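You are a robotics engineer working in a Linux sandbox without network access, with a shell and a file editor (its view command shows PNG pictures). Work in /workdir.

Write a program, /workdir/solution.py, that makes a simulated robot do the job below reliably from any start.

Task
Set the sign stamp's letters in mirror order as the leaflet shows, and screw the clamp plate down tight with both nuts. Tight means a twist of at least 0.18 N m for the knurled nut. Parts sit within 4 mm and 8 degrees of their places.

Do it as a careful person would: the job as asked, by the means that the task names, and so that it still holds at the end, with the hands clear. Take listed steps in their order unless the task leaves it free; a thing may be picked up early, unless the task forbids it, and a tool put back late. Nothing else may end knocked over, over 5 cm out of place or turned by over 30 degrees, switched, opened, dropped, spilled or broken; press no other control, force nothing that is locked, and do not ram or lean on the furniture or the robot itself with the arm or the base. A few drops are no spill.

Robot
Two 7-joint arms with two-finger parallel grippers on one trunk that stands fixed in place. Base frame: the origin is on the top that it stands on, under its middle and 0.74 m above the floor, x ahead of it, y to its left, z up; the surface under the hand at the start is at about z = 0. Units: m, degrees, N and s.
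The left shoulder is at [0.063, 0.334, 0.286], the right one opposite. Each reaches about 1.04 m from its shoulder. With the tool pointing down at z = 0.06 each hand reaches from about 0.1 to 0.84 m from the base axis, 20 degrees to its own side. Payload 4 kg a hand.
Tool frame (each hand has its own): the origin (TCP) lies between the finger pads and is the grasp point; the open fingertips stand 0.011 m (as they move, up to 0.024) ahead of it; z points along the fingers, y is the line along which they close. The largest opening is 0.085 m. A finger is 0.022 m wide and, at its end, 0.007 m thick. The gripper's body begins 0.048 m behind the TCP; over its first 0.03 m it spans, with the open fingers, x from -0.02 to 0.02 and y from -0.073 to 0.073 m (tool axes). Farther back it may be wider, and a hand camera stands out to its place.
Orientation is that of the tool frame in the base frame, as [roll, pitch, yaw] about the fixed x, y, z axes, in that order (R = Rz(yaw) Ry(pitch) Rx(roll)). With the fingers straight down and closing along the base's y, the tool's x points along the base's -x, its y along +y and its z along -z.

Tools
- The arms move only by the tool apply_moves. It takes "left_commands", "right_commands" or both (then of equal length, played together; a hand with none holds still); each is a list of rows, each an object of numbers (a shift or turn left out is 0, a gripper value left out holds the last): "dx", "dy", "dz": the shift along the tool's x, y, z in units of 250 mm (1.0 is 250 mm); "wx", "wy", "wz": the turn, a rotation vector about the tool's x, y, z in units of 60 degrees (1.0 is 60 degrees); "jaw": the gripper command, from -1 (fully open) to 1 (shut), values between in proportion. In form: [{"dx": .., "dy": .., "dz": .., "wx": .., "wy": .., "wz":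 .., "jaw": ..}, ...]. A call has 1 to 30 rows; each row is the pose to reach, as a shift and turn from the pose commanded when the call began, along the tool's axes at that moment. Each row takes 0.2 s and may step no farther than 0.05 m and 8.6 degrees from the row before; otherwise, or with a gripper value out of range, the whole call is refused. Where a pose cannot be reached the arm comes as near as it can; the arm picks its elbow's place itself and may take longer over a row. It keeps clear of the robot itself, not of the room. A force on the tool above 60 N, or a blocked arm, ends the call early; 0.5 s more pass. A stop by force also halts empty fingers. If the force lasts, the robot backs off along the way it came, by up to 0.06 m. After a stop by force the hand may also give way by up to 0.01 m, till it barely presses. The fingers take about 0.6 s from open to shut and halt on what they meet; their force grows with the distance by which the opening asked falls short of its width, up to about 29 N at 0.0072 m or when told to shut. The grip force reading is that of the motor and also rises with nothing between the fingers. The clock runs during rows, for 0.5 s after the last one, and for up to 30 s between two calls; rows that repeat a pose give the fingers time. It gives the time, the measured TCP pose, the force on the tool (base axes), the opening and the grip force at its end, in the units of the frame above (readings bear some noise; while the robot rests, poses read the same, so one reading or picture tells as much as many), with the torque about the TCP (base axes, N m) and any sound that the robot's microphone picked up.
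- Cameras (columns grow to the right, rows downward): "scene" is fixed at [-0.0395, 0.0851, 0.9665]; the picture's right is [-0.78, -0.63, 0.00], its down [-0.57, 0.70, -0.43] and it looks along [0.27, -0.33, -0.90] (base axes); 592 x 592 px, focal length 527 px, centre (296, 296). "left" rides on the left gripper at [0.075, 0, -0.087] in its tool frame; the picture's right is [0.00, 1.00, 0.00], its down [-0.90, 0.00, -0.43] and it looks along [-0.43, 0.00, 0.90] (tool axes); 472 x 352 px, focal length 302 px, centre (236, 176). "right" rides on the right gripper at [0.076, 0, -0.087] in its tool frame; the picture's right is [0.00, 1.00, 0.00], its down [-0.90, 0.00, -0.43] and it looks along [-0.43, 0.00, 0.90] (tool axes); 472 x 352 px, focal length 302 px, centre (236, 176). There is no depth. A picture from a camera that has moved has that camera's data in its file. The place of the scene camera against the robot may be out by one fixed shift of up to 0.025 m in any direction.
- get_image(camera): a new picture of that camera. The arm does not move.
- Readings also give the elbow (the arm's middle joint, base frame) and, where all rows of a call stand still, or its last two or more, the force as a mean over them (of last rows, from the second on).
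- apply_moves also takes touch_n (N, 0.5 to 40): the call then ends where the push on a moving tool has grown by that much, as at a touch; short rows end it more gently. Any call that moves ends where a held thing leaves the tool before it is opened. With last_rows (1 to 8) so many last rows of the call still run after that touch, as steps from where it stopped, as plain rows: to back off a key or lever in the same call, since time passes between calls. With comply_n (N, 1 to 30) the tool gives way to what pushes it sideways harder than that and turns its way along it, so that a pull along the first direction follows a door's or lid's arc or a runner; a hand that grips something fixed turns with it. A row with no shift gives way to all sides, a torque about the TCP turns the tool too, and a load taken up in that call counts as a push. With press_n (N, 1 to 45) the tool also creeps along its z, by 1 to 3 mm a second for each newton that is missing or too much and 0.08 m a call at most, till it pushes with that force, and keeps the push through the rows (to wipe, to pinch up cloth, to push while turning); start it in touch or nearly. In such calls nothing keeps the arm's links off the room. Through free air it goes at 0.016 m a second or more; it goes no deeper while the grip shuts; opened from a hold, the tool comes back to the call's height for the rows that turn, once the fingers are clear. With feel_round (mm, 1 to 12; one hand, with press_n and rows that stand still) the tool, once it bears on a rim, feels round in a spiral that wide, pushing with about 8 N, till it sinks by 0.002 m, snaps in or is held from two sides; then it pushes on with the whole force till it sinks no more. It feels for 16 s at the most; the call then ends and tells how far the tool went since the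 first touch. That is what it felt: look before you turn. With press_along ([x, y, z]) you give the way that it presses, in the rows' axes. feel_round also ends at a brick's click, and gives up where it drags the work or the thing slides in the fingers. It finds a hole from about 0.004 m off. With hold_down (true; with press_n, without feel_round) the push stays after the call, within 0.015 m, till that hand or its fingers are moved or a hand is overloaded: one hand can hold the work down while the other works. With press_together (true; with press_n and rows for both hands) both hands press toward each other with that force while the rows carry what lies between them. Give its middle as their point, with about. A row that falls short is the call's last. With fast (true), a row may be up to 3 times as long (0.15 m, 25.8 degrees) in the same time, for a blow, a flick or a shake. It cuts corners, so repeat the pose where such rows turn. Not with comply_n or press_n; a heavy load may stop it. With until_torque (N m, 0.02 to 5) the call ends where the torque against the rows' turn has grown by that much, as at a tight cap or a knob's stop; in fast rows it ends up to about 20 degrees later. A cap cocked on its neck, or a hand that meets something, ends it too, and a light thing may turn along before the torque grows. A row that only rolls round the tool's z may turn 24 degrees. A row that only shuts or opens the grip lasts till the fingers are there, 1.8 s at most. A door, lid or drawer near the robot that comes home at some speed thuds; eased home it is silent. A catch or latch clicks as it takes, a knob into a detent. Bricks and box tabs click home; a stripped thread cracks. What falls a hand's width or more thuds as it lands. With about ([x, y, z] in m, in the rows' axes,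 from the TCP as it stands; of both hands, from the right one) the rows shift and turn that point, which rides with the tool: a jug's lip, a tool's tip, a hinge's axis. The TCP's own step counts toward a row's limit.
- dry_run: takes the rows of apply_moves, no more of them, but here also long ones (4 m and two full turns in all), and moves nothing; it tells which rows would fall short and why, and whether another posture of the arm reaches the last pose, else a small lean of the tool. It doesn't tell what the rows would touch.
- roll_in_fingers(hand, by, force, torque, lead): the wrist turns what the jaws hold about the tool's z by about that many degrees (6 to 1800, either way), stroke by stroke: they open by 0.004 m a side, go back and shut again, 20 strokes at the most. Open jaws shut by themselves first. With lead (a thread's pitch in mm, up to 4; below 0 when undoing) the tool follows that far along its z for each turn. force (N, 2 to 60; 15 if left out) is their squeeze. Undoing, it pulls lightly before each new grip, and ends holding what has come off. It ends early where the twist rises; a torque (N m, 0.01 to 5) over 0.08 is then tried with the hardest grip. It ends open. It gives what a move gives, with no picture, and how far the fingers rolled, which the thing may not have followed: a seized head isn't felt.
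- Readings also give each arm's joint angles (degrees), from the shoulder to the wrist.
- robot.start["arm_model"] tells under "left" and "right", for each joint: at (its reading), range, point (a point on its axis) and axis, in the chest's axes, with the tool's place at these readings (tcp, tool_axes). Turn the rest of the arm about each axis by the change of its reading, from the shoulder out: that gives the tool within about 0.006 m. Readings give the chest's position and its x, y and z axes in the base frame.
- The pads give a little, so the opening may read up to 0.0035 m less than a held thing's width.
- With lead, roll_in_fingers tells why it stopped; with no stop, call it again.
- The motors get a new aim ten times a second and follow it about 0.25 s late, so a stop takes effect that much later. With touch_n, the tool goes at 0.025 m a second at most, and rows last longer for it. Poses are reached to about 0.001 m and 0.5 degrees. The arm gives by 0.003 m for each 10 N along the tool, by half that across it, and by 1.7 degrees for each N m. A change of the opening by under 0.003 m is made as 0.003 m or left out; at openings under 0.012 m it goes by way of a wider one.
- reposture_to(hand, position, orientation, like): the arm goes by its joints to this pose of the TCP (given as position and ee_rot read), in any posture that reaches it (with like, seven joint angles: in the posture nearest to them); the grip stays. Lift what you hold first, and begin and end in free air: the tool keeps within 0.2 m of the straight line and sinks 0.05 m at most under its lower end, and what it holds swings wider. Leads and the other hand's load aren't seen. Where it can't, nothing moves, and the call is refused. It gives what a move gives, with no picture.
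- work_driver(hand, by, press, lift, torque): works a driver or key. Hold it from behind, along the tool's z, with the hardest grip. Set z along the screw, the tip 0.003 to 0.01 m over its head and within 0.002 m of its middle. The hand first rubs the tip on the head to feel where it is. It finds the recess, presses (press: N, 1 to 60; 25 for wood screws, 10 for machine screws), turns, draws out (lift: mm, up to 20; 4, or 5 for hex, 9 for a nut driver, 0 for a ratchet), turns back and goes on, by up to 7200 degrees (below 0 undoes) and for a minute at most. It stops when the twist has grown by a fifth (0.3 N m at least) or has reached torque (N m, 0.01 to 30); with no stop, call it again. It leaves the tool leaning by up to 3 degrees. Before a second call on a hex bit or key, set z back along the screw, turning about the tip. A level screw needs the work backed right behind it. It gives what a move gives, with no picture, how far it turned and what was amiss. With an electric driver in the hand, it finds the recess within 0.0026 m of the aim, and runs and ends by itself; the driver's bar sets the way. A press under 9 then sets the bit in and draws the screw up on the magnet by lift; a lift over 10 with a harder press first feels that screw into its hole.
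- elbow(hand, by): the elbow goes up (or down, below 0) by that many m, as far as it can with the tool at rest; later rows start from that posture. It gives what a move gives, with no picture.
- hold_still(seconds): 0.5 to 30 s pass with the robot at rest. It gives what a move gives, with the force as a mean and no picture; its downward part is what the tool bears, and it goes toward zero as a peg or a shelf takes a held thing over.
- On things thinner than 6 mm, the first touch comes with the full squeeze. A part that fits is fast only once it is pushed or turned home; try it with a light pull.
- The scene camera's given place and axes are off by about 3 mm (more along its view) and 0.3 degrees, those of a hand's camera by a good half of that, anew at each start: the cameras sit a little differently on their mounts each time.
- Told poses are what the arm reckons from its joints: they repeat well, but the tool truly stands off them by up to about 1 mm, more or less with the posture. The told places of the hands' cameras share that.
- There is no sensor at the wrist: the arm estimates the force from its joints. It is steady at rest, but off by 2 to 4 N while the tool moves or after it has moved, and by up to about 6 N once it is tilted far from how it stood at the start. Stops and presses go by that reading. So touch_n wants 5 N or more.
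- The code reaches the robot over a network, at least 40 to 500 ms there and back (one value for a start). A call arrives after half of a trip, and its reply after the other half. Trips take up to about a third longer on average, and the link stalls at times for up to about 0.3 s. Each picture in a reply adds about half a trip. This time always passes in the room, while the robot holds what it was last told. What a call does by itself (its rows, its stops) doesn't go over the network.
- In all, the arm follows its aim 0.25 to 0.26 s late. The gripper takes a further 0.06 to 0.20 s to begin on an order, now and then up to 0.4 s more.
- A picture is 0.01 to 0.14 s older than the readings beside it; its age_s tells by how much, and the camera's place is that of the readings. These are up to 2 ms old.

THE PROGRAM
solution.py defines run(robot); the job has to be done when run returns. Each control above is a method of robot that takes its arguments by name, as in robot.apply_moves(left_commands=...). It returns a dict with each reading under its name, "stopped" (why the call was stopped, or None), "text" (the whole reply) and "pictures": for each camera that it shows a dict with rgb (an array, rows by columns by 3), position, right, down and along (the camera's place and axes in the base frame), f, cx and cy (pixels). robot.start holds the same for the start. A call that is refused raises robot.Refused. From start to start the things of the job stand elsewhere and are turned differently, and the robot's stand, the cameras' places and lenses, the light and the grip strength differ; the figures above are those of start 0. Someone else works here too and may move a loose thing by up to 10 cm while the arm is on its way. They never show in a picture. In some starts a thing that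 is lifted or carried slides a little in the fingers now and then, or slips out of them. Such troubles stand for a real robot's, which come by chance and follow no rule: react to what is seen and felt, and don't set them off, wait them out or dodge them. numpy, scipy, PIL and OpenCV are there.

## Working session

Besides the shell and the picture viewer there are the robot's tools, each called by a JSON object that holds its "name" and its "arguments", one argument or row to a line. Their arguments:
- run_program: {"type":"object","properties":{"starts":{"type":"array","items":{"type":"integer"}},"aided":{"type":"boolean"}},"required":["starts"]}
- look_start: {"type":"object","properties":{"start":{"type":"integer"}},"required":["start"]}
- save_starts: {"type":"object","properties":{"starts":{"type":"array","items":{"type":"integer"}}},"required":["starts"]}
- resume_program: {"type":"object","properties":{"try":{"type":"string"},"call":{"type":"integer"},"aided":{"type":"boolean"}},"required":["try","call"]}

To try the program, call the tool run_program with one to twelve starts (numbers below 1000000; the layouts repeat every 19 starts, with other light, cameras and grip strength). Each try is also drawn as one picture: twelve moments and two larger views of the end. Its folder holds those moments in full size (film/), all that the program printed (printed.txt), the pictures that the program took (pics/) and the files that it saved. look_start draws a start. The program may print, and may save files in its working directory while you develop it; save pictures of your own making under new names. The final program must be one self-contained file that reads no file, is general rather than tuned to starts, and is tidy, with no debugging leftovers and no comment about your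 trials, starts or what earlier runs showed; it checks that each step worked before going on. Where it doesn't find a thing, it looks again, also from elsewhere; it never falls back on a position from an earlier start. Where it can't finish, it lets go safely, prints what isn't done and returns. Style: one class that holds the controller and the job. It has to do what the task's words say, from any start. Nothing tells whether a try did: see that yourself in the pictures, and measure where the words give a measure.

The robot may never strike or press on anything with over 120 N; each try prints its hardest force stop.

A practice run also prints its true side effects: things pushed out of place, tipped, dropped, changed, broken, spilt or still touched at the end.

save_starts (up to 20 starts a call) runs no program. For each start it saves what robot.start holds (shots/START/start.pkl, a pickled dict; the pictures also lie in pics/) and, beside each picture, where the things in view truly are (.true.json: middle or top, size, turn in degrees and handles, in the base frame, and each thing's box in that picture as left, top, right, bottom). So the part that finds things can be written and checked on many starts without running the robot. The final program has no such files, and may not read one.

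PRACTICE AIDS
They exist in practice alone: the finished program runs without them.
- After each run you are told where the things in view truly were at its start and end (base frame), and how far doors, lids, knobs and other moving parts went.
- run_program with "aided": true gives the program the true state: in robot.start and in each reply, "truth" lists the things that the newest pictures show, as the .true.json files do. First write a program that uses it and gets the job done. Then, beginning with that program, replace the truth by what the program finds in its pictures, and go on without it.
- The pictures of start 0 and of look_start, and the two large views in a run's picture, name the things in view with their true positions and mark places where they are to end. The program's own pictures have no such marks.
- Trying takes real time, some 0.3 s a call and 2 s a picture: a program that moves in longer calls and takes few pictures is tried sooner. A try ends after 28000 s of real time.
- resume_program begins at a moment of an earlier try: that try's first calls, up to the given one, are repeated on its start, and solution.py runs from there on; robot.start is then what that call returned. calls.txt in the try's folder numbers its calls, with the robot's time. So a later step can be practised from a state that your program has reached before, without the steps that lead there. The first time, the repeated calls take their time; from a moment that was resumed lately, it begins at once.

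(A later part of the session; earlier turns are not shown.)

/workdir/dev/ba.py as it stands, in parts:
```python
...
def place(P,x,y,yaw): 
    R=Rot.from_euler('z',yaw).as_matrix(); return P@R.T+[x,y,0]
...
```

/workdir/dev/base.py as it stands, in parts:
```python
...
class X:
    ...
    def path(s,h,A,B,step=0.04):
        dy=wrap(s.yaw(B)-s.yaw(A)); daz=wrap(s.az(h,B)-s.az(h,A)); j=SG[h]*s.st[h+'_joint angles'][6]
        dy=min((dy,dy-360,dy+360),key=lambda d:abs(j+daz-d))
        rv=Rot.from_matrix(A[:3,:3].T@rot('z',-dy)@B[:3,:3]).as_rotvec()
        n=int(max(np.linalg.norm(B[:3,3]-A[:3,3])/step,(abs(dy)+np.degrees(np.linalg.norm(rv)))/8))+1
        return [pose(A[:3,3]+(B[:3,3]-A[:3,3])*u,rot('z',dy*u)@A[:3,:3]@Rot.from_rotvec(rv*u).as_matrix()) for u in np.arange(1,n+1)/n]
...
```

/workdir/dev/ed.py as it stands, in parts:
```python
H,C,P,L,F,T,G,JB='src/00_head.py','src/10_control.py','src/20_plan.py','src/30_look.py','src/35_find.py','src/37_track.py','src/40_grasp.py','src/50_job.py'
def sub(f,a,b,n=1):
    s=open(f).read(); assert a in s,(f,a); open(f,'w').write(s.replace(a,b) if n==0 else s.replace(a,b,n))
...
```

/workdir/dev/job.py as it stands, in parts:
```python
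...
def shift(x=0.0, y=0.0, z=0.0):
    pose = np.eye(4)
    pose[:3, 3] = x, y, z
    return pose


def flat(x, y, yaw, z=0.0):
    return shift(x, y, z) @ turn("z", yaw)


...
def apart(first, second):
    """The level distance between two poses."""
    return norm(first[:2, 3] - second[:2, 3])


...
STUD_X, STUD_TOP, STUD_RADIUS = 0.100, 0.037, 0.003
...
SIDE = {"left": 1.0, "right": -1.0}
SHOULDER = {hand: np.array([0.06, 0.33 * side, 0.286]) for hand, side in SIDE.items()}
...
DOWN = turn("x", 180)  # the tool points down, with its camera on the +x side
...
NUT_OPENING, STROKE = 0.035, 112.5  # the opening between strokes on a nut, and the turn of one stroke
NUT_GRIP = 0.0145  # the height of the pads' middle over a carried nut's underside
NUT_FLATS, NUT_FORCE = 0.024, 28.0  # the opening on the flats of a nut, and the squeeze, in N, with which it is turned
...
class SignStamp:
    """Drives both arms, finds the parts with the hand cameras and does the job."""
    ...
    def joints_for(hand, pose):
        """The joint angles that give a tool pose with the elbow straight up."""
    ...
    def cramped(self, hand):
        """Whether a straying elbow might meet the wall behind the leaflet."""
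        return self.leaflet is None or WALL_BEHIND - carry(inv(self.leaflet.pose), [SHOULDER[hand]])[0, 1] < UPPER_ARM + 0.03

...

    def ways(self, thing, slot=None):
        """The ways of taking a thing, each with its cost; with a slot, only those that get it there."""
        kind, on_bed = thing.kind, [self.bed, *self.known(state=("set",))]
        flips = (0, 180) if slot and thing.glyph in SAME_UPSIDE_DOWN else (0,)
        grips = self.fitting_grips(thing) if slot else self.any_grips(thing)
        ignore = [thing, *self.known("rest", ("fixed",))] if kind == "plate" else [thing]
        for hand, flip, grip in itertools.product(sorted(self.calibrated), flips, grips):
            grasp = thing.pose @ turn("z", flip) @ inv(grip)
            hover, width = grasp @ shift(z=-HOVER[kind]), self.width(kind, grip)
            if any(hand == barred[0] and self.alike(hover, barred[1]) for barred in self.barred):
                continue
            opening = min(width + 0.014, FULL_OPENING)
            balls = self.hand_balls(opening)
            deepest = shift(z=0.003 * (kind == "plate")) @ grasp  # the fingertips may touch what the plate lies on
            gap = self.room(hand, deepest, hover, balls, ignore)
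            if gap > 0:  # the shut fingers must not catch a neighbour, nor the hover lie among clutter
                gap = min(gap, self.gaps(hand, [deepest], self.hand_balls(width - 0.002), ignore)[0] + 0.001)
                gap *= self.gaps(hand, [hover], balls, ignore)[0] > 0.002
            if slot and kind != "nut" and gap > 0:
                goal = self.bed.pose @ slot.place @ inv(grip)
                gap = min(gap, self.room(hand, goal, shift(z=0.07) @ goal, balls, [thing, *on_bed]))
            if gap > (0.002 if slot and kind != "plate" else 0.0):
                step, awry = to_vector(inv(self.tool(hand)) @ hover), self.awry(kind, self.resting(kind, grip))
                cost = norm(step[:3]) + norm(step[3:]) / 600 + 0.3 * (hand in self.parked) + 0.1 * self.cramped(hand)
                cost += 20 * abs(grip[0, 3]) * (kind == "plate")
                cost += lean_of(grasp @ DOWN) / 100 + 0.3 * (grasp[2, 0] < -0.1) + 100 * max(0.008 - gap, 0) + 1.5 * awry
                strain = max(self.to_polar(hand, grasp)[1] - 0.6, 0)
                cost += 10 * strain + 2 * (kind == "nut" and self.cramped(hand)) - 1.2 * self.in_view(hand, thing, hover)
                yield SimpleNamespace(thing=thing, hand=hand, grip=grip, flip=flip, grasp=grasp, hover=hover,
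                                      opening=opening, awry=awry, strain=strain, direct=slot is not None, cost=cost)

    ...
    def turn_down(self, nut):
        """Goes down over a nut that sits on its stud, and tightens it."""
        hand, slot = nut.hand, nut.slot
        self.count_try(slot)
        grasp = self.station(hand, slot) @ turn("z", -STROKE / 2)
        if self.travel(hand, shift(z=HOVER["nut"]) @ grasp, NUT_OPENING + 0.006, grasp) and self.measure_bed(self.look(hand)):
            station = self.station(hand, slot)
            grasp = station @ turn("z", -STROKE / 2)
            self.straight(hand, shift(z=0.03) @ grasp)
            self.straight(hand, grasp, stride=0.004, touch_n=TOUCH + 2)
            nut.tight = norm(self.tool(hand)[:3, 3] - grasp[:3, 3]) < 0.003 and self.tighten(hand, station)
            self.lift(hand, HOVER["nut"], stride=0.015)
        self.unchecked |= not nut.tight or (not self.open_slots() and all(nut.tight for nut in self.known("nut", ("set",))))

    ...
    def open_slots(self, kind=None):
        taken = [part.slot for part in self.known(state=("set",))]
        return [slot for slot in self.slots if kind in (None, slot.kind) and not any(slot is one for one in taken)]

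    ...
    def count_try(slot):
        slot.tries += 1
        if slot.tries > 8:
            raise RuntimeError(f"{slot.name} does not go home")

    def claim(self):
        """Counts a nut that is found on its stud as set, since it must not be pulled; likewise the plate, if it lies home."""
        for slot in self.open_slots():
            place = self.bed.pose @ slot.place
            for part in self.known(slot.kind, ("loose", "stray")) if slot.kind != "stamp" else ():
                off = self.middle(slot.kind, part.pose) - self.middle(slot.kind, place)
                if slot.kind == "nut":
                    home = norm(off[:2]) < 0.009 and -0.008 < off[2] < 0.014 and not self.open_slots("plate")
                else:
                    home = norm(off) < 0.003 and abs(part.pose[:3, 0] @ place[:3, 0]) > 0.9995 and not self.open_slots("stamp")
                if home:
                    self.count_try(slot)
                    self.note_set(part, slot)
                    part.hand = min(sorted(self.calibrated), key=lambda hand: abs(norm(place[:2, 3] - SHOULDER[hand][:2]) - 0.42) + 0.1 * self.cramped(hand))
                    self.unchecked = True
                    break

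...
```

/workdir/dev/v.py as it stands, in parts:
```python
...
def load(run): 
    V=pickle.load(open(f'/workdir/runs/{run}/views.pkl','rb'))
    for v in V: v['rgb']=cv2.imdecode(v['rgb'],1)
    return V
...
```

```bash
cd /workdir && cat src/37_track.py; cat dev/dbg.py; cat dev/build.sh; cat dev/x10.py; cat dev/x8.py; cat dev/t31.py
```

```text
    # ---------------------------------------------------------------- keeping track of the table

    def known(self, kind=None, state=("loose",), glyph=None):
        return [thing for thing in self.things if thing.state in state and kind in (None, thing.kind) and glyph in (None, thing.glyph)]

    def missing(self, kind):
        """How many parts of a kind are unaccounted for, or known only as strays."""
        needed = collections.Counter(slot.glyph for slot in self.slots if slot.kind == kind)
        return sum((needed - collections.Counter(thing.glyph for thing in self.known(kind, ("loose", "held", "set")))).values())

    def forget(self, thing):
        """Strikes off a thing that is not as it should be, so that it is sought again."""
        self.spill, self.wary = self.pose_of(thing), True
        self.unchecked |= bool(self.known(state=("set",))) and apart(self.spill, self.bed.pose) < 0.2
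        thing.state = "gone"
        if thing is self.plate:
            self.plate = None

    def chart(self, view, margin=2):
        """Marks as free the air through which a picture shows the bare table, and measures the distances to all the rest."""
        bare = cv2.erode(view.table.astype(np.uint8), np.ones((2 * margin + 1,) * 2))
        self.seen_free |= self.sample(bare, self.project(view, MAP_POINTS).reshape(-1, MAP_SHAPE[2], 2)).reshape(MAP_SHAPE) > 0.5
        floor = MAP_POINTS[:, :, 0]
        for pose, half in self.solids([thing for thing in self.known(state=("loose", "fixed")) if thing is not self.leaflet]) + [MAST_BOX]:
            self.explained |= np.all(abs((floor - pose[:3, 3] * [1, 1, 0]) @ pose[:3, :3]) < half + 0.018, axis=-1)
        for x, y, _ in (*SHOULDER.values(), (0, 0, 0)):
            self.explained |= norm(floor[..., :2] - (x, y), axis=-1) < 0.1
        if self.leaflet:
            x, y, _ = np.moveaxis(carry(inv(self.leaflet.pose), floor), -1, 0)
            slope = (abs(x) < LEAFLET_WIDTH / 2 + 0.02) & (y > -0.03) & (y < WALL_BEHIND)
        else:
            slope = False
        table = ndimage.binary_opening(self.seen_free[..., 0], np.ones((3, 3)))
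        corners = np.vstack([np.argwhere(table), (np.array(self.roomy) - MAP_CORNER[:2]) / MAP_CELL])
        over_table = cv2.fillConvexPoly(np.zeros(MAP_SHAPE[:2], np.uint8), cv2.convexHull(np.int32(corners[:, ::-1])), 1) > 0
        lowest = np.where(self.seen_free.any(axis=2), self.seen_free.argmax(axis=2), MAP_SHAPE[2])
        lowest[over_table] = lowest[over_table].clip(max=round(TALLEST / MAP_CELL))
        behind = (floor[..., 0] < -0.05) & over_table[round(-MAP_CORNER[0] / MAP_CELL)]  # the robot stands at the table's near edge
        lowest[behind] = lowest[behind].clip(max=round(STAMP_TOP / MAP_CELL))
        lowest[self.explained | slope] = 0
        taken = np.arange(MAP_SHAPE[2]) < lowest[..., None]
        self.clutter = np.where(taken, 0.5 - ndimage.distance_transform_edt(taken), ndimage.distance_transform_edt(~taken) - 0.5) * MAP_CELL

    def note_leaflet(self, view):
        if self.leaflet is None or (self.leaflet.support < 0.85 and not self.calibrated):
            score, pose = self.best_place(view, "leaflet")
            if score > (self.leaflet.support if self.leaflet else 0.5):
                self.leaflet = self.replace(self.leaflet, SimpleNamespace(kind="leaflet", glyph=None, state="fixed", pose=pose, support=score))

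    def replace(self, old, new):
        if old is not None:
            old.state = "gone"
        if new is not None:
            self.things.append(new)
        return new

    def note_slabs(self, view):
        """Looks for the bed and the plate if their places aren't known."""
        if self.bed is None:
            self.bed = self.replace(None, self.slab_in(view, "bed"))
            if self.bed:
                self.bed.state = "fixed"
        if self.plate is None:
            self.plate = self.replace(None, self.slab_in(view, "plate"))
            if self.plate and not self.known("rest", ("fixed",)):
                self.things.append(SimpleNamespace(kind="rest", glyph=None, state="fixed", pose=self.plate.pose @ shift(z=-PLATE_ON_REST)))

    def within(self, thing, slab):
        """Whether a thing's place on the table lies within the outline of the bed or of the plate."""
        if slab is None or slab.state == "held":
            return False
        return max(abs((inv(self.pose_of(slab)) @ thing.pose)[:2, 3]) - SOLIDS[slab.kind][0][1][:2]) < 0.004

    def note_loose(self, view):
        """Brings the loose things up to date: new ones are added, missing ones struck off, and sharper sightings replace older ones."""
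        found = [*self.stamps_in(view), *self.nuts_in(view)]
        found = [new for new in found if not self.within(new, self.bed) and not self.within(new, self.plate)]
        for thing in self.known():
            twins = [new for new in found if new.kind == thing.kind and apart(new.pose, thing.pose) < 0.016]
            found = [new for new in found if not any(new is twin for twin in twins)]
            inside = np.vstack([carry(pose, np.c_[circle(0.4, 6), np.zeros(6)] * half) for pose, half in self.solids([thing])])
            near = self.pixel_size(view, thing.pose[:3, 3]) < SHARP and self.in_sight(view, inside).mean() > 0.5
            if twins:
                if twins[0].blur < max(thing.blur, SHARP) or apart(twins[0].pose, thing.pose) > 0.008:
                    vars(thing).update(vars(twins[0]))
            elif thing.kind != "plate" and self.share(view, view.table, inside) > 0.7:
                thing.state = "gone"
            elif near:
                fallen = thing.kind == "plate" and lean_of(thing.pose) > 0
                spread = [0.004, 0.004, 0.003 * fallen, 4 * fallen, 2 * fallen, 3]
                again = self.sighting(view, thing.kind, thing.pose, spread, (9, 6, 4, 2, 1.5), thing.glyph)
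                if again.support > 0.65 and again.evidence > 30:
                    vars(thing).update(vars(again))
        self.things += found

    def note_strays(self, view, kind):
        """Seeks the stamps or nuts that are unaccounted for among things that lie anyhow."""
        earlier, others = self.known(kind, ("stray",)), self.known(state=("loose", "held", "set", "fixed"))
        found = list(self.strays_in(view, kind, others, earlier)) if self.missing(kind) else []
        for old in earlier:
            middle = self.middle(kind, old.pose)
            twins = [new for new in found if norm(self.middle(kind, new.pose) - middle) < 0.02]
            if twins:
                found = [new for new in found if new is not twins[0]]
                vars(old).update(vars(twins[0]))
            elif (not self.missing(kind) or self.share(view, view.table, self.grid(middle, 3, 0.004).reshape(-1, 3)) > 0.7
                  or any(norm(self.middle(kind, thing.pose) - middle) < 0.012 for thing in self.known(kind))):
                old.state = "gone"
        self.things += [new for new in found if sum(apart(new.pose, miss) < 0.025 for miss in self.misses) < 5]

    def observe(self, hand):
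        view = self.look(hand)
        self.note_leaflet(view)
        self.note_slabs(view)
        self.note_loose(view)
        for kind in LIES if self.wary else ():
            self.note_strays(view, kind)
        self.chart(view)
        return view

    def lookouts(self, hand, scatter):
        """Poses, in clear air, from which a hand overlooks its side of the table; scatter moves them about."""
        balls = self.hand_balls(FULL_OPENING)
        for bearing, radius in LOOKOUTS:
            bearing, roll = np.array([bearing, 0]) + scatter * self.random.uniform(-1, 1, 2) * [20, 100]
            for shrink, height in itertools.product((1, 0.8, 0.6, 0.4), (0.27 - 0.05 * scatter, CRUISE)):
                pose = self.from_polar(hand, [SIDE[hand] * bearing, max(radius * shrink, 0.1), height, roll, 0, 0])[0]
                pose = pose @ shift(z=-WRIST_TO_TCP) @ turn("y", 12) @ shift(z=WRIST_TO_TCP)
                if self.attainable(hand, pose[None]) and self.gaps(hand, [pose], balls)[0] > 0.015:
                    yield pose
                    break

    def survey(self, enough=lambda: False, scatter=0):
        """Looks over the table with each empty hand, till it has seen enough."""
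        for hand in sorted(SIDE, key=lambda hand: hand in self.parked):
            for pose in self.lookouts(hand, scatter) if self.held[hand] is None else ():
                if enough():
                    return
                if self.travel(hand, pose, FULL_OPENING):
                    self.observe(hand)

    def search(self, wanted, name):
        """Gives what wanted() finds among the known things, after looking for it from more and more places if need be."""
        for scatter in (0, 1, 1):
            if not wanted():
                self.survey(wanted, scatter)
                self.wary |= bool(self.calibrated) and not wanted()
        if not wanted():
            raise RuntimeError(f"{name} cannot be found")
        return wanted()

    def overlook(self, place, hands=()):
        """Takes a hand over a place at three rolls, and then the next hand; yields the hand at each stop."""
        balls = self.hand_balls(FULL_OPENING)
        far = {hand: max(norm(place[:2, 3] - SHOULDER[hand][:2]), 0.55) + 0.1 * (hand in self.parked) for hand in self.calibrated}
        for hand in hands or sorted(far, key=far.get):
            polar = self.to_polar(hand, shift(*place[:2, 3], 0.17) @ DOWN)
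            polar[1], first = np.clip(polar[1], 0.25, 0.66), 1 if self.to_polar(hand, self.tool(hand))[3] > 0 else -1
            for roll in (110, 0, -110):
                for polar[3] in first * (roll + np.array([0, 25, -25, 50, -50])):
                    pose = self.from_polar(hand, polar)
                    if self.gaps(hand, pose, balls)[0] > 0.011 and self.travel(hand, pose[0], FULL_OPENING):
                        self.raise_elbow(hand, 0.03)
                        yield hand
                        break

    def look_round(self):
        """Looks down on the place where a thing went missing, till all parts are accounted for."""
        stops, self.spill = self.overlook(self.spill), None
        for _ in range(3):
            if self.plate and all(self.missing(kind) <= len(self.known(kind, ("stray",))) for kind in LIES):
                return
            for hand in itertools.islice(stops, 1):
                self.observe(hand)

    def calibrate(self, hand):
        """Measures how a hand's camera sits on its mount, from pictures of the bed at several rolls."""
        views = [self.observe(hand) for _ in self.overlook(self.search(lambda: self.bed, "the type bed").pose, [hand])]
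        if len(views) > 1:
            mount, reaches = self.mount[hand], (8, 6, 4, 3, 2, 2, 1.5, 1.5)
            pose, support, _ = self.fit(views, self.bed, self.bed.pose, level(0.005, 3), reaches, calibrate=True)
            if support > 0.6:
                self.bed.pose = pose
                self.calibrated.add(hand)
                return
            self.mount[hand] = mount
            self.bed = self.replace(self.bed, None)

    def get_ready(self):
        """Gets to know the table, and the mounts of both cameras."""
        for hand in SIDE:
            self.roomy += list(carry(self.tool(hand), self.hand_balls(FULL_OPENING)[:, :3])[:, :2])
        for camera, picture in self.robot.start["pictures"].items():
            view = self.view_of(camera, picture)
            if camera in SIDE:
                self.note_leaflet(view)
            self.chart(view, 2 if camera in SIDE else 14)
        for hand in SIDE:
            self.lift(hand, max(CRUISE - self.tool(hand)[2, 3], 0))
        self.survey()
        for hand in ("right", "left") * 3:
            if hand not in self.calibrated:
                self.calibrate(hand)
        if not self.calibrated:
            raise RuntimeError("the type bed cannot be measured")


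import pickle, time, traceback
np.set_printoptions(precision=2, suppress=True, linewidth=250)
def fmt(w):
    if isinstance(w,np.ndarray): return str(w.round(4 if abs(w).max()<1 else 2).tolist()) if w.shape!=(4,4) else 'P(%.4f %.4f %.4f y%.1f l%.1f)'%(*w[:3,3],yaw_of(w),min(lean_of(w),180-lean_of(w)))
    if isinstance(w,(float,np.floating)): return '%.4g'%w
    if isinstance(w,SimpleNamespace): return 'view%d'%w.number if hasattr(w,'told') else 'way(%s %s %s)'%(w.hand,fmt(w.thing),fmt(w.grasp)) if hasattr(w,'hover') else w.name if hasattr(w,'name') else '%s:%s:%s'%(w.kind,w.glyph,w.state)
    if isinstance(w,(list,tuple)): return '['+' '.join(map(fmt,w[:6]))+']'
    return '' if callable(w) else str(w)
class Dev(SignStamp):
    def __init__(s,robot):
        s.log=open('log.txt','w'); s.depth=0; s.pics=[]; s.snaps={}; super().__init__(robot)
    def trace(s,*w):
        s.log.write('%3d %6.1f %s%s\n'%(s.robot.n,s.state['t'],' '*s.depth,' '.join(map(fmt,w)))); s.log.flush()
    def view_of(s,cam,p):
        v=super().view_of(cam,p)
        q=dict(p); q['rgb']=cv2.imencode('.png',p['rgb'])[1]
        s.pics.append(dict(q,truth=s.robot.last_truth() if hasattr(s.robot,'last_truth') else None,hand=cam,number=v.number,state={k:x for k,x in s.state.items() if k not in('pictures','truth','text','arm_model')},mount=dict(s.mount),tint=dict(s.table_tint),things=[{k:x for k,x in vars(t).items() if k!='sights'} for t in s.things if t.state!='gone']))
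        return v
    def play(s,h,poses,opening=None,**o):
        r=super().play(h,poses,opening,**o)
        if r or set(o)-{'until_torque'}: 
            e=to_vector(inv(poses[-1])@s.tool(h))*[1e3,1e3,1e3,1,1,1]
            s.trace('play',h,len(poses),o,'err',e.round(1),'F',np.array(s.state[h+'_force']),'w',s.opening(h),r or '',{k:v for k,v in s.state.items() if not k.startswith(('left','right','chest')) and k not in('t','text','pictures','stopped','truth')} or '')
        return r
    def measure_grip(s,view,h):
        g=s.held[h].grip; r=super().measure_grip(view,h); l=s.held[h]
        s.trace('grip',view,r,(to_vector(inv(g)@l.grip)*[1e3,1e3,1e3,1,1,1]).round(1),'sup',s.last); return r
    def measure_bed(s,view):
        g=s.bed.pose; r=super().measure_bed(view)
        s.trace('bed',view,r,(to_vector(inv(g)@s.bed.pose)*[1e3,1e3,1e3,1,1,1]).round(1)[[0,1,5]],'sup',s.last); return r
    def fit(s,*a,**k):
        r=super().fit(*a,**k); s.last=r[1:]; return r
    def observe(s,h):
        v=super().observe(h); s.trace('observe',h,v,''.join(sorted((t.glyph or t.kind.lower())[0] for t in s.known())),*['STRAY %s %s n%d s%.2f f%.2f'%(t.kind,np.r_[s.middle(t.kind,t.pose).round(3),round(lean_of(t.pose))].tolist(),len(t.sights),t.support,t.filled) for t in s.known(state=('stray',))]); return v
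    def calibrate(s,h):
        super().calibrate(h); s.trace('mount',h,(to_vector(s.mount[h])*[1e3,1e3,1e3,1,1,1]).round(2),s.last,s.bed and s.bed.pose)
    def raise_elbow(s,h,a):
        t=s.state['t']; j=s.state[h+'_joint angles']; T=s.tool(h); super().raise_elbow(h,a)
        if s.state['t']>t: s.trace('elbow',h,'dt',s.state['t']-t,j[2],'->',s.state[h+'_joint angles'][2],'moved',norm(s.tool(h)[:3,3]-T[:3,3]),s.state['stopped'] or '')
    def can_follow(s,h,p):
        r=super().can_follow(h,p)
        if not r: s.trace('DRY FAIL',h,s.to_polar(h,s.tool(h)),s.to_polar(h,p[-1]))
        return r
    def step(s):
        import zlib
        d={k:v for k,v in vars(s).items() if k not in('robot','log','pics','state','bank','outlines','clutter','latest','snaps','numbers')}
        d['seen_free']=np.packbits(d['seen_free']); d['next']=len(s.pics); d['latest_n']=s.latest and s.latest.number; d['t']=s.state['t']
        s.snaps[s.robot.n]=zlib.compress(pickle.dumps(d),1); s.trace('STEP')
        return super().step()
    def restore(s,run,call):
        import zlib
        d=pickle.loads(zlib.decompress(pickle.load(open(f'/workdir/runs/{run}/snaps.pkl','rb'))[call]))
        d['seen_free']=np.unpackbits(d['seen_free']).reshape(MAP_SHAPE)>0
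        vars(s).update(d); s.numbers=itertools.count(1000); s.robot.n=call
        for x in s.slots: x.tries=min(x.tries,2)
        s.chart(s.look('left'))
    def fly(s,h,goal,*a,**k):
        r=super().fly(h,goal,*a,**k)
        if not r: s.trace('FLY FAIL',h,goal)
        return r
def wrapped(name):
    def f(s,*a,**k):
        s.trace(name,*a); s.depth+=1
        try: r=getattr(SignStamp,name)(s,*a,**k)
        finally: s.depth-=1
        if r is False: s.trace('FAILED',name)
        return r
    return f
for n in 'take put_aside park survey unwind reposture feel_in forget seat_stamp seat_plate seat_nut turn_down inspect look_round close_row unset withdraw nudge turn_over'.split(): setattr(Dev,n,wrapped(n))
class Tap:
    def __init__(s,r): s.r=r; s.t=r.start.get('truth'); s.n=0; s.sounds=[]
    def last_truth(s): return s.t
    def __getattr__(s,k):
        f=getattr(s.r,k)
        if k in('start','Refused'): return f
        def g(*a,**kw):
            s.n+=1; r=f(*a,**kw); s.t=r.get('truth') or s.t
            for line in r['text'].splitlines():
                if any(w in line for w in('sound','thud','crack','click','heard')): s.job.trace('SOUND',line[:200])
            return r
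        return g
def run(robot):
    robot=Tap(robot); s=robot.job=Dev(robot); c=time.process_time()
    try: s.run(); print('end t',s.state['t'],'cpu %.0f'%(time.process_time()-c))
    except Exception: s.trace(traceback.format_exc()); print(traceback.format_exc()[-600:])
    finally: pickle.dump(s.pics,open('views.pkl','wb')); pickle.dump(s.snaps,open('snaps.pkl','wb'))
#!/bin/bash
# build.sh [debug-file] : solution.py = src + optional debug tail
cd /workdir; cat src/[0-9]*.py > dev/job.py; cat dev/job.py "$@" > solution.py; python -m py_compile solution.py
def run(robot):
    s=SignStamp(robot); h='left'
    show=lambda tag: print(tag,s.state['t'],s.state[h+'_joint angles'],s.state[h+'_position'],round(lean_of(s.tool(h)@DOWN),1),s.state[h+'_force'],s.state['stopped'])
    show('start')
    axis=shift(*(s.tool(h)@shift(z=0.02))[:3,3]); aim=s.aim[h].copy()
    P=axis@turn('z',np.linspace(-7.5,-120,16))@inv(axis)@aim
    print(s.call('dry_run',left_commands=s.rows(h,P))['text'][:400])
    for k in range(0,16,2):
        r=s.play(h,P[k:k+2],press_n=5.0); show(k)
        if r: break
import os
POINTS={(0.289,):None}
class X(Dev):
    def get_ready(s):
        s.restore(RUN,CALL)
    def stroke(s,hand,start,squeeze):
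        r=super().stroke(hand,start,squeeze); return r
Dev=X
import sys,glob,os; sys.path.insert(0,'/workdir/dev')
from v import *
out={'nut':[],'stamp':[],'plate':[]}
for f in sorted(glob.glob('/workdir/runs/0[23]*/views.pkl')):
    V=pickle.load(open(f,'rb'))
    for v in V:
        bed=[t for t in v['things'] if t['kind']=='bed']
        for t in v['things']:
            if t['state']=='held' and t['hand']==v['hand'] and bed:
                p=np.array(v['state'][v['hand']+'_position'])
                if norm(p[:2]-bed[0]['pose'][:2,3])<0.115 and p[2]>0.085:
                    out[t['kind']].append((round(norm(p[:2]-SHOULDER[v['hand']][:2]),3),v['state'][v['hand']+'_joint angles'][3],f.split('/')[-2],v['hand'][0]))
for k,o in out.items(): o.sort(); print(k,len(o),o[:9],o[-3:])
```

{"name": "resume_program", "arguments": {
  "try": "033_start1",
  "call": 529
}}

```text
start 1: the program ran to its end; ended at 918 s after 9 calls; force stops 0; side effects: none; picture: runs/034_start1/film.png
truly, at the start (base frame, m): type bed middle [0.301, 0.153, 0.018], turned -88.0 degrees; letter s stamp middle [0.144, 0.01, 0.019], turned 55.0 degrees; letter p stamp middle [0.225, 0.414, 0.019], turned -96.0 degrees; letter r stamp middle [0.498, -0.137, 0.019], turned -48.0 degrees; letter i stamp middle [0.459, 0.349, 0.019], turned -88.0 degrees; letter n stamp middle [0.36, -0.121, 0.019], turned -171.0 degrees; letter g stamp middle [0.196, 0.046, 0.019], turned -34.0 degrees; daisy stamp middle [0.323, 0.385, 0.019], turned -161.0 degrees; letter f stamp middle [0.496, 0.45, 0.019], turned 66.0 degrees; letter a stamp middle [0.206, 0.244, 0.019], turned 127.0 degrees; letter i stamp middle [0.123, 0.419, 0.019], turned 134.0 degrees; letter r stamp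 middle [0.352, -0.237, 0.019], turned -123.0 degrees; daisy stamp middle [0.268, -0.088, 0.019], turned -32.0 degrees; clamp plate middle [0.449, 0.117, 0.017], turned -85.0 degrees; knurled nut middle [0.279, 0.313, 0.005], turned -111.0 degrees; knurled nut middle [0.189, 0.138, 0.005], turned -32.0 degrees
truly, at the end (base frame, m): type bed middle [0.309, 0.158, 0.018], turned -93.0 degrees; letter s stamp middle [0.328, 0.106, 0.03], turned -93.0 degrees; letter p stamp middle [0.329, 0.126, 0.03], turned -93.0 degrees; letter r stamp middle [0.29, 0.187, 0.03], turned -93.0 degrees; letter i stamp middle [0.331, 0.165, 0.03], turned 87.0 degrees; letter n stamp middle [0.332, 0.184, 0.03], turned 87.0 degrees; letter g stamp middle [0.333, 0.204, 0.03], turned -93.0 degrees; daisy stamp middle [0.286, 0.108, 0.03], turned -93.0 degrees; letter f stamp middle [0.287, 0.128, 0.03], turned -93.0 degrees; letter a stamp middle [0.288, 0.148, 0.03], turned -93.0 degrees; letter i stamp middle [0.289, 0.167, 0.03], turned 87.0 degrees; letter r stamp middle [0.33, 0.145, 0.03], turned -93.0 degrees; daisy stamp middle [0.291, 0.206, 0.03], turned 87.0 degrees; clamp plate middle [0.31, 0.158, 0.022], turned -93.0 degrees; knurled nut middle [0.279, 0.313, 0.005], turned -111.0 degrees; knurled nut middle [0.382, 0.269, 0.005], turned 115.0 degrees
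start 908.6 [43.2, 23.5, 24.7, 144.4, -23.3, 12.3, -40.5] [0.2974, 0.2518, 0.0606] 5.4 [-1.0, -0.4, 7.7] None
every row is in reach
0 910.1 [38.3, 22.8, 19.0, 145.4, -18.0, 9.8, -30.8] [0.2962, 0.2516, 0.0601] 5.6 [-2.1, -1.6, -0.2] None
2 911.6 [17.9, 22.8, -4.3, 145.8, 32.6, 8.5, -66.6] [0.296, 0.2532, 0.0579] 5.2 [-5.5, -0.2, 1.0] None
4 912.8 [-24.1, 38.4, -61.5, 145.1, 79.8, 36.2, -102.7] [0.3001, 0.2529, 0.0594] 6.1 [-1.2, 0.5, 0.0] None
6 913.9 [-26.5, 40.1, -63.2, 145.1, 79.1, 36.7, -85.6] [0.2961, 0.2541, 0.0571] 5.0 [-0.6, 0.3, 0.0] None
8 915.0 [-29.8, 41.6, -65.4, 144.8, 79.1, 37.0, -68.7] [0.2978, 0.2534, 0.0578] 5.4 [-0.5, 1.0, -1.1] None
10 916.1 [-32.9, 43.6, -67.7, 144.3, 77.8, 38.3, -50.8] [0.2976, 0.2547, 0.0576] 5.5 [-1.0, -0.8, -0.6] None
12 917.2 [-34.1, 45.7, -69.8, 143.1, 75.6, 40.7, -33.7] [0.2982, 0.2545, 0.0577] 5.0 [-1.5, 0.3, -0.2] None
14 918.4 [-36.6, 48.5, -72.2, 142.1, 74.1, 43.0, -15.8] [0.2989, 0.2543, 0.0572] 5.7 [-1.9, 0.5, 1.5] None
```

```bash
cd /workdir && cat dev/ed.py && python - <<'E'
import sys,glob,json,pickle
sys.path.insert(0,'dev')
import numpy as np
from job import *
for s in range(19):
    f=glob.glob(f'shots/{s}/pics/*scene*.true.json') or glob.glob(f'shots/{s}/*scene*.true.json')
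    T=json.load(open(f[0]))
    T=T if isinstance(T,list) else T.get('things',T)
    b=[t for t in T if 'bed' in t.get('name','')]
    if not b: print(s,'nobed'); continue
    b=b[0]
    m=b.get('middle'); yaw=[v for k,v in b.items() if 'turn' in k][0]
    B=flat(m[0],m[1],yaw)
    out=[]
    for x in (-STUD_X,STUD_X):
        p=(B@shift(x,0,0.06))@DOWN
        out.append({h:(round(norm(p[:2,3]-SHOULDER[h][:2]),3),*SignStamp.joints_for(h,p)[[3,5]].round().tolist()) for h in SIDE})
    print(s,out)
E
```

```text
H,C,P,L,F,T,G,JB='src/00_head.py','src/10_control.py','src/20_plan.py','src/30_look.py','src/35_find.py','src/37_track.py','src/40_grasp.py','src/50_job.py'
def sub(f,a,b,n=1):
    s=open(f).read(); assert a in s,(f,a); open(f,'w').write(s.replace(a,b) if n==0 else s.replace(a,b,n))
def between(f,a,b,new):
    s=open(f).read(); i=s.index(a); j=s.index(b,i+1) if b else len(s); open(f,'w').write(s[:i]+new+s[j:])Traceback (most recent call last):
  File "<stdin>", line 12, in <module>
IndexError: list index out of range
```

```bash
cd /workdir && f=$(ls shots/1/pics/*scene*.true.json shots/1/*scene*.true.json 2>/dev/null | head -1); echo $f; head -c 900 $f
```

```text
shots/1/pics/000_scene.true.json
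{"time_s": 0.0, "things": [{"name": "type bed", "centre": [0.301, 0.153, 0.018], "size": [0.244, 0.09, 0.037], "yaw": -88.0, "tilt": 0, "foot_top_z": [0.0, 0.037], "box": [251, 249, 379, 382]}, {"name": "letter s stamp", "centre": [0.144, 0.01, 0.019], "size": [0.02, 0.03, 0.037], "yaw": 55.0, "tilt": 0, "foot_top_z": [0.0, 0.037], "box": [287, 426, 305, 441]}, {"name": "letter p stamp", "centre": [0.225, 0.414, 0.019], "size": [0.02, 0.03, 0.037], "yaw": -96.0, "tilt": 0, "foot_top_z": [0.0, 0.037], "box": [183, 222, 203, 244]}, {"name": "letter r stamp", "centre": [0.498, -0.137, 0.019], "size": [0.02, 0.03, 0.037], "yaw": -48.0, "tilt": 0, "foot_top_z": [0.0, 0.037], "box": [500, 360, 519, 380]}, {"name": "letter i stamp", "centre": [0.459, 0.349, 0.019], "size": [0.02, 0.03, 0.037], "yaw": -88.0, "tilt": 0, "foot_top_z": [0.0, 0.037], "box": [303, 175, 321, 198]}, {"name": "letter n 
```

```bash
cd /workdir && cat > dev/t32.py <<'E'
import sys,glob,json,pickle
sys.path.insert(0,'/workdir/dev')
import numpy as np
from job import *
for s in range(19):
    b=[t for f in glob.glob(f'/workdir/shots/{s}/pics/*.true.json') for t in json.load(open(f))['things'] if 'bed' in t['name']]
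    if not b: print(s,'nobed'); continue
    b=b[0]; m=b['centre']; B=flat(m[0],m[1],b['yaw'])
    out=[]
    for x in (-STUD_X,STUD_X):
        p=(B@shift(x,0,0.056))@DOWN
        out.append(' '.join('%s r%.3f j4 %3d j6 %3d'%(h[0],norm(p[:2,3]-SHOULDER[h][:2]),*SignStamp.joints_for(h,p)[[3,5]].round()) for h in SIDE))
    print('%2d'%s,' | '.join(out))
E
python dev/t32.py; grep -n "seat_nut" -A14 runs/033_start1/log.txt | sed -n 1,40p | cut -c1-230
```

```text
 0 l r0.432 j4 108 j6  35 r r0.400 j4 114 j6  31 | l r0.603 j4  69 j6  57 r r0.270 j4 138 j6  17
 1 l r0.250 j4 142 j6  14 r r0.629 j4  61 j6  62 | l r0.369 j4 120 j6  28 r r0.454 j4 104 j6  38
 2 l r0.298 j4 133 j6  20 r r0.533 j4  87 j6  47 | l r0.451 j4 104 j6  37 r r0.367 j4 121 j6  28
 3 l r0.296 j4 133 j6  20 r r0.473 j4 100 j6  40 | l r0.464 j4 102 j6  39 r r0.296 j4 133 j6  20
 4 l r0.320 j4 129 j6  22 r r0.454 j4 104 j6  37 | l r0.499 j4  94 j6  43 r r0.300 j4 133 j6  20
 5 l r0.338 j4 126 j6  24 r r0.641 j4  58 j6  64 | l r0.305 j4 132 j6  21 r r0.451 j4 105 j6  37
 6 l r0.318 j4 130 j6  22 r r0.498 j4  95 j6  43 | l r0.477 j4  99 j6  40 r r0.331 j4 127 j6  24
 7 l r0.560 j4  81 j6  51 r r0.299 j4 133 j6  20 | l r0.369 j4 120 j6  28 r r0.412 j4 112 j6  33
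 8 l r0.409 j4 113 j6  32 r r0.344 j4 125 j6  25 | l r0.221 j4 147 j6  11 r r0.508 j4  92 j6  44
 9 l r0.253 j4 141 j6  15 r r0.552 j4  82 j6  50 | l r0.227 j4 145 j6  12 r r0.434 j4 108 j6  35
10 l r0.406 j4 113 j6  32 r r0.384 j4 118 j6  30 | l r0.587 j4  73 j6  55 r r0.252 j4 141 j6  15
11 l r0.396 j4 115 j6  31 r r0.437 j4 107 j6  36 | l r0.274 j4 137 j6  17 r r0.611 j4  67 j6  59
12 l r0.224 j4 146 j6  11 r r0.665 j4  49 j6  68 | l r0.331 j4 127 j6  24 r r0.488 j4  97 j6  42
13 l r0.293 j4 134 j6  19 r r0.515 j4  91 j6  45 | l r0.462 j4 102 j6  38 r r0.362 j4 122 j6  27
14 l r0.289 j4 135 j6  19 r r0.543 j4  84 j6  49 | l r0.427 j4 109 j6  34 r r0.363 j4 121 j6  27
15 l r0.356 j4 123 j6  26 r r0.472 j4 100 j6  40 | l r0.519 j4  90 j6  45 r r0.319 j4 129 j6  22
16 l r0.351 j4 124 j6  26 r r0.412 j4 112 j6  33 | l r0.532 j4  87 j6  47 r r0.254 j4 141 j6  15
17 l r0.317 j4 130 j6  22 r r0.505 j4  93 j6  44 | l r0.470 j4 101 j6  39 r r0.334 j4 127 j6  24
18 l r0.434 j4 108 j6  35 r r0.285 j4 135 j6  18 | l r0.235 j4 144 j6  13 r r0.452 j4 104 j6  37
6:486  815.0 seat_nut right the left nut
7-489  818.7  grip view1002 True [-0.3, -0.1, 0.6, -0.9, 0.6, 0.0] sup [0.8657 67]
8-489  818.7  bed view1002 True [-0.0, 0.3, 0.2] sup [0.7441 177]
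9-491  823.1  play right 5 {'touch_n': 6.0} err [0.7, 0.1, -0.3, -0.3, 0.1, -0.2] F [0.3, -0.4, -1.0] w 0.0252  
10-491  823.1  nut at [0.0007, 0.0002, 0.0043]
11-492  827.0  play right 16 {'press_n': 5.0} err [1.6, 0.6, 4.9, -0.1, 0.2, 0.3] F [3.0, -5.6, 4.3] w 0.024  
12-494  834.6  turn_over right the left nut
13-497  840.8   elbow right dt 1.6 -70.1 -> -58.9 moved 0.0004243 
14-501  848.1   play left 5 {'touch_n': 8.0} err [-0.1, -0.6, 0.0, 0.2, -0.2, 0.0] F [-6.7, 3.9, -1.0] w 0.0408  
15-506  855.7   put_aside left the left nut
16-506  855.7    park right
17-507  857.7     elbow right dt 2 -52.4 -> -22.4 moved 0.0004899 
18-512  865.3    observe left view1003 n
19-512  865.3    grip view1003 True [-0.8, 1.1, -0.3, -0.1, -0.0, 0.0] sup [0.755 66]
20-514  869.7    play left 10 {'touch_n': 6.0} err [-0.1, 0.1, -1.4, -0.1, -0.1, 0.1] F [-0.9, -0.6, 1.4] w 0.024 stopped in row 10 (left hand): the force on the tool changed by as much as was asked; the commanded pose now lies on
--
22:518  873.4 FAILED seat_nut
23-518  873.4 STEP
24-518  873.4 take way(left nut:None:loose P(0.3828 0.2562 0.0265 y0.0 l0.0))
25-520  878.1  play left 10 {'touch_n': 8.0} err [-0.3, -0.3, 0.3, -0.0, -0.1, -0.3] F [-0.6, -0.4, 1.1] w 0.0403  
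26:523  882.2 seat_nut left the left nut
27-526  884.5  grip view1005 True [-1.6, -0.2, -1.4, 0.0, 5.5, -0.0] sup [0.4117 67]
28-526  884.5  bed view1005 True [0.4, 2.2, 0.5] sup [0.7237 100]
29-528  889.6  play left 5 {'touch_n': 6.0} err [0.6, 0.3, -6.8, -0.3, -0.0, -0.1] F [-0.8, -0.2, 1.1] w 0.024 stopped in row 4 (left hand): the force on the tool changed by as much as was asked; the commanded pose now lies on the
30-528  889.6  feel_in left 3
31-529  893.9   play left 2 {'press_n': 8.0, 'feel_round': 3} err [-1.3, 0.1, 6.3, 0.2, -0.1, -0.1] F [-1.4, 0.2, 0.7] w 0.024 stopped in row 2 (left hand): it sank and bears again, or is held from two sides; the commanded pose is
32-529  893.9  nut at [-0.0008, -0.0005, 0.0044]
33-530  895.7  play left 16 {'press_n': 5.0} err [-50.4, 101.9, -3.2, -1.6, -24.8, -117.7] F [0.4, -3.3, 5.4] w 0.0252 stopped in row 6 (left hand): the arm was blocked (hand on something outside); the commanded pose is now the me
34-534  899.8 bed view1006 False [0.0, -0.0, -0.0] sup [0.1809 121]
35-534  899.8 STEP
36-534  899.8 inspect
37-537  904.5  elbow left dt 1.1 35.5 -> 35.4 moved 0.0001 
38-538  904.5  bed view1007 True [-39.7, -76.9, 22.8] sup [0.7397 308]
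39-541  909.9  bed view1008 True [-1.0, -0.0, -0.0] sup [0.7125 362]
40-541  909.9  sits plate None 2 0 0.9103 218 1 [-0.0, -0.2, -0.8, 0.5, -0.6, 0.2]
```

```bash
cd /workdir && cp -r src src_ctx9a && python - <<'E'
import sys; sys.path.insert(0,'dev')
from ed import *
sub(H,'''NUT_GRIP = 0.0145''','''EASY_REACH = (0.28, 0.68)  # the distances from an arm's base at which a roll leaves the elbow and the wrist some play
NUT_GRIP = 0.0145''')
sub(G,'''    def ways(self, thing, slot=None):
        """The ways of taking a thing, each with its cost; with a slot, only those that get it there."""
''','''    def distance(self, hand, slot):
        return apart(self.bed.pose @ slot.place, shift(*SHOULDER[hand]))

    def drivers(self, slot):
        """The hands that can turn a nut in its slot with ease, the handiest first."""
        hands = sorted(sorted(self.calibrated), key=lambda hand: abs(self.distance(hand, slot) - 0.42) + 0.1 * self.cramped(hand))
        return [hand for hand in hands if EASY_REACH[0] < self.distance(hand, slot) < EASY_REACH[1]] or hands

    def ways(self, thing, slot=None):
        """The ways of taking a thing, each with its cost; with a slot, only those that get it there."""
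''')
sub(G,'''        for hand, flip, grip in itertools.product(sorted(self.calibrated), flips, grips):
''','''        hands = self.drivers(slot) if slot and kind == "nut" else sorted(self.calibrated)
        for hand, flip, grip in itertools.product(hands, flips, grips):
''')
sub(G,'''                cost += 20 * abs(grip[0, 3]) * (kind == "plate")
''','''                cost += 20 * abs(grip[0, 3]) * (kind == "plate")
                cost += 15 * max(EASY_REACH[0] - self.distance(hand, slot), 0) if slot else 0
''')
sub(JB,'''        hand, slot = nut.hand, nut.slot
        self.count_try(slot)
''','''        slot, hands = nut.slot, self.drivers(nut.slot)
        hand = nut.hand if nut.hand in hands else hands[0]
        self.count_try(slot)
''')
sub(JB,'''        """Goes down over a nut that sits on its stud, and tightens it."""''','''        """Goes down over a nut that sits on its stud, and tightens it; if that fails, the other hand is next."""''')
sub(JB,'''        self.unchecked |= not nut.tight or (not self.open_slots() and''','''        nut.hand = hand if nut.tight else hands[hands.index(hand) - 1]
        self.unchecked |= not nut.tight or (not self.open_slots() and''')
sub(JB,'''                    part.hand = min(sorted(self.calibrated), key=lambda hand: abs(norm(place[:2, 3] - SHOULDER[hand][:2]) - 0.42) + 0.1 * self.cramped(hand))
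                    self.unchecked = True
''','''                    part.hand, self.unchecked = None, True
''')
E
grep -n "\.hand\b" src/*.py | grep -v "way\.hand\|push\.hand" | cut -c1-170; bash dev/build.sh dev/dbg.py; cat dev/ev.sh dev/lg.sh
```

```text
src/20_plan.py:89:            return self.tool(thing.hand) @ thing.grip
src/40_grasp.py:130:            thing.state, thing.hand, self.held[hand] = "held", hand, thing
src/50_job.py:271:                nut.state, nut.hand, nut.grip, self.held[taker] = "held", taker, grip, nut
src/50_job.py:327:        hand = nut.hand if nut.hand in hands else hands[0]
src/50_job.py:337:        nut.hand = hand if nut.tight else hands[hands.index(hand) - 1]
src/50_job.py:378:                    part.hand, self.unchecked = None, True
#!/bin/bash
# ev.sh RUN... : notable events
for r in "$@"; do echo "== $r"; grep -E "forget|FAIL|nudge|unset|STRAY|SOUND|left the tool|blocked|feel_in|put_aside|close_row|survey|Error|sits.* (0\.[0-5]|0\.6[0-4])[0-9]* [0-9]+ " runs/$r/log.txt | grep -v "observe" | sed -E "s/stopped in row ([0-9]+) \(\w+ hand\): (.{30}).*/STOP \1 \2/; s/ +/ /g; s/\{\} err.*STOP/STOP/" | cut -c1-${W:-110} | head -${N:-25}; done
#!/bin/bash
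# lg.sh RUN [from] [count] : condensed log
grep -vE "STEP|elbow|park |stroke|touch_n.*[0-9]  $" runs/$1/log.txt | awk -v f=${2:-0} '$1>=f' | sed -E "s/stopped in row ([0-9]+) \(\w+ hand\): (.{30}).*/STOP \1 \2/" | cut -c1-${4:-170} | head -${3:-80}
```

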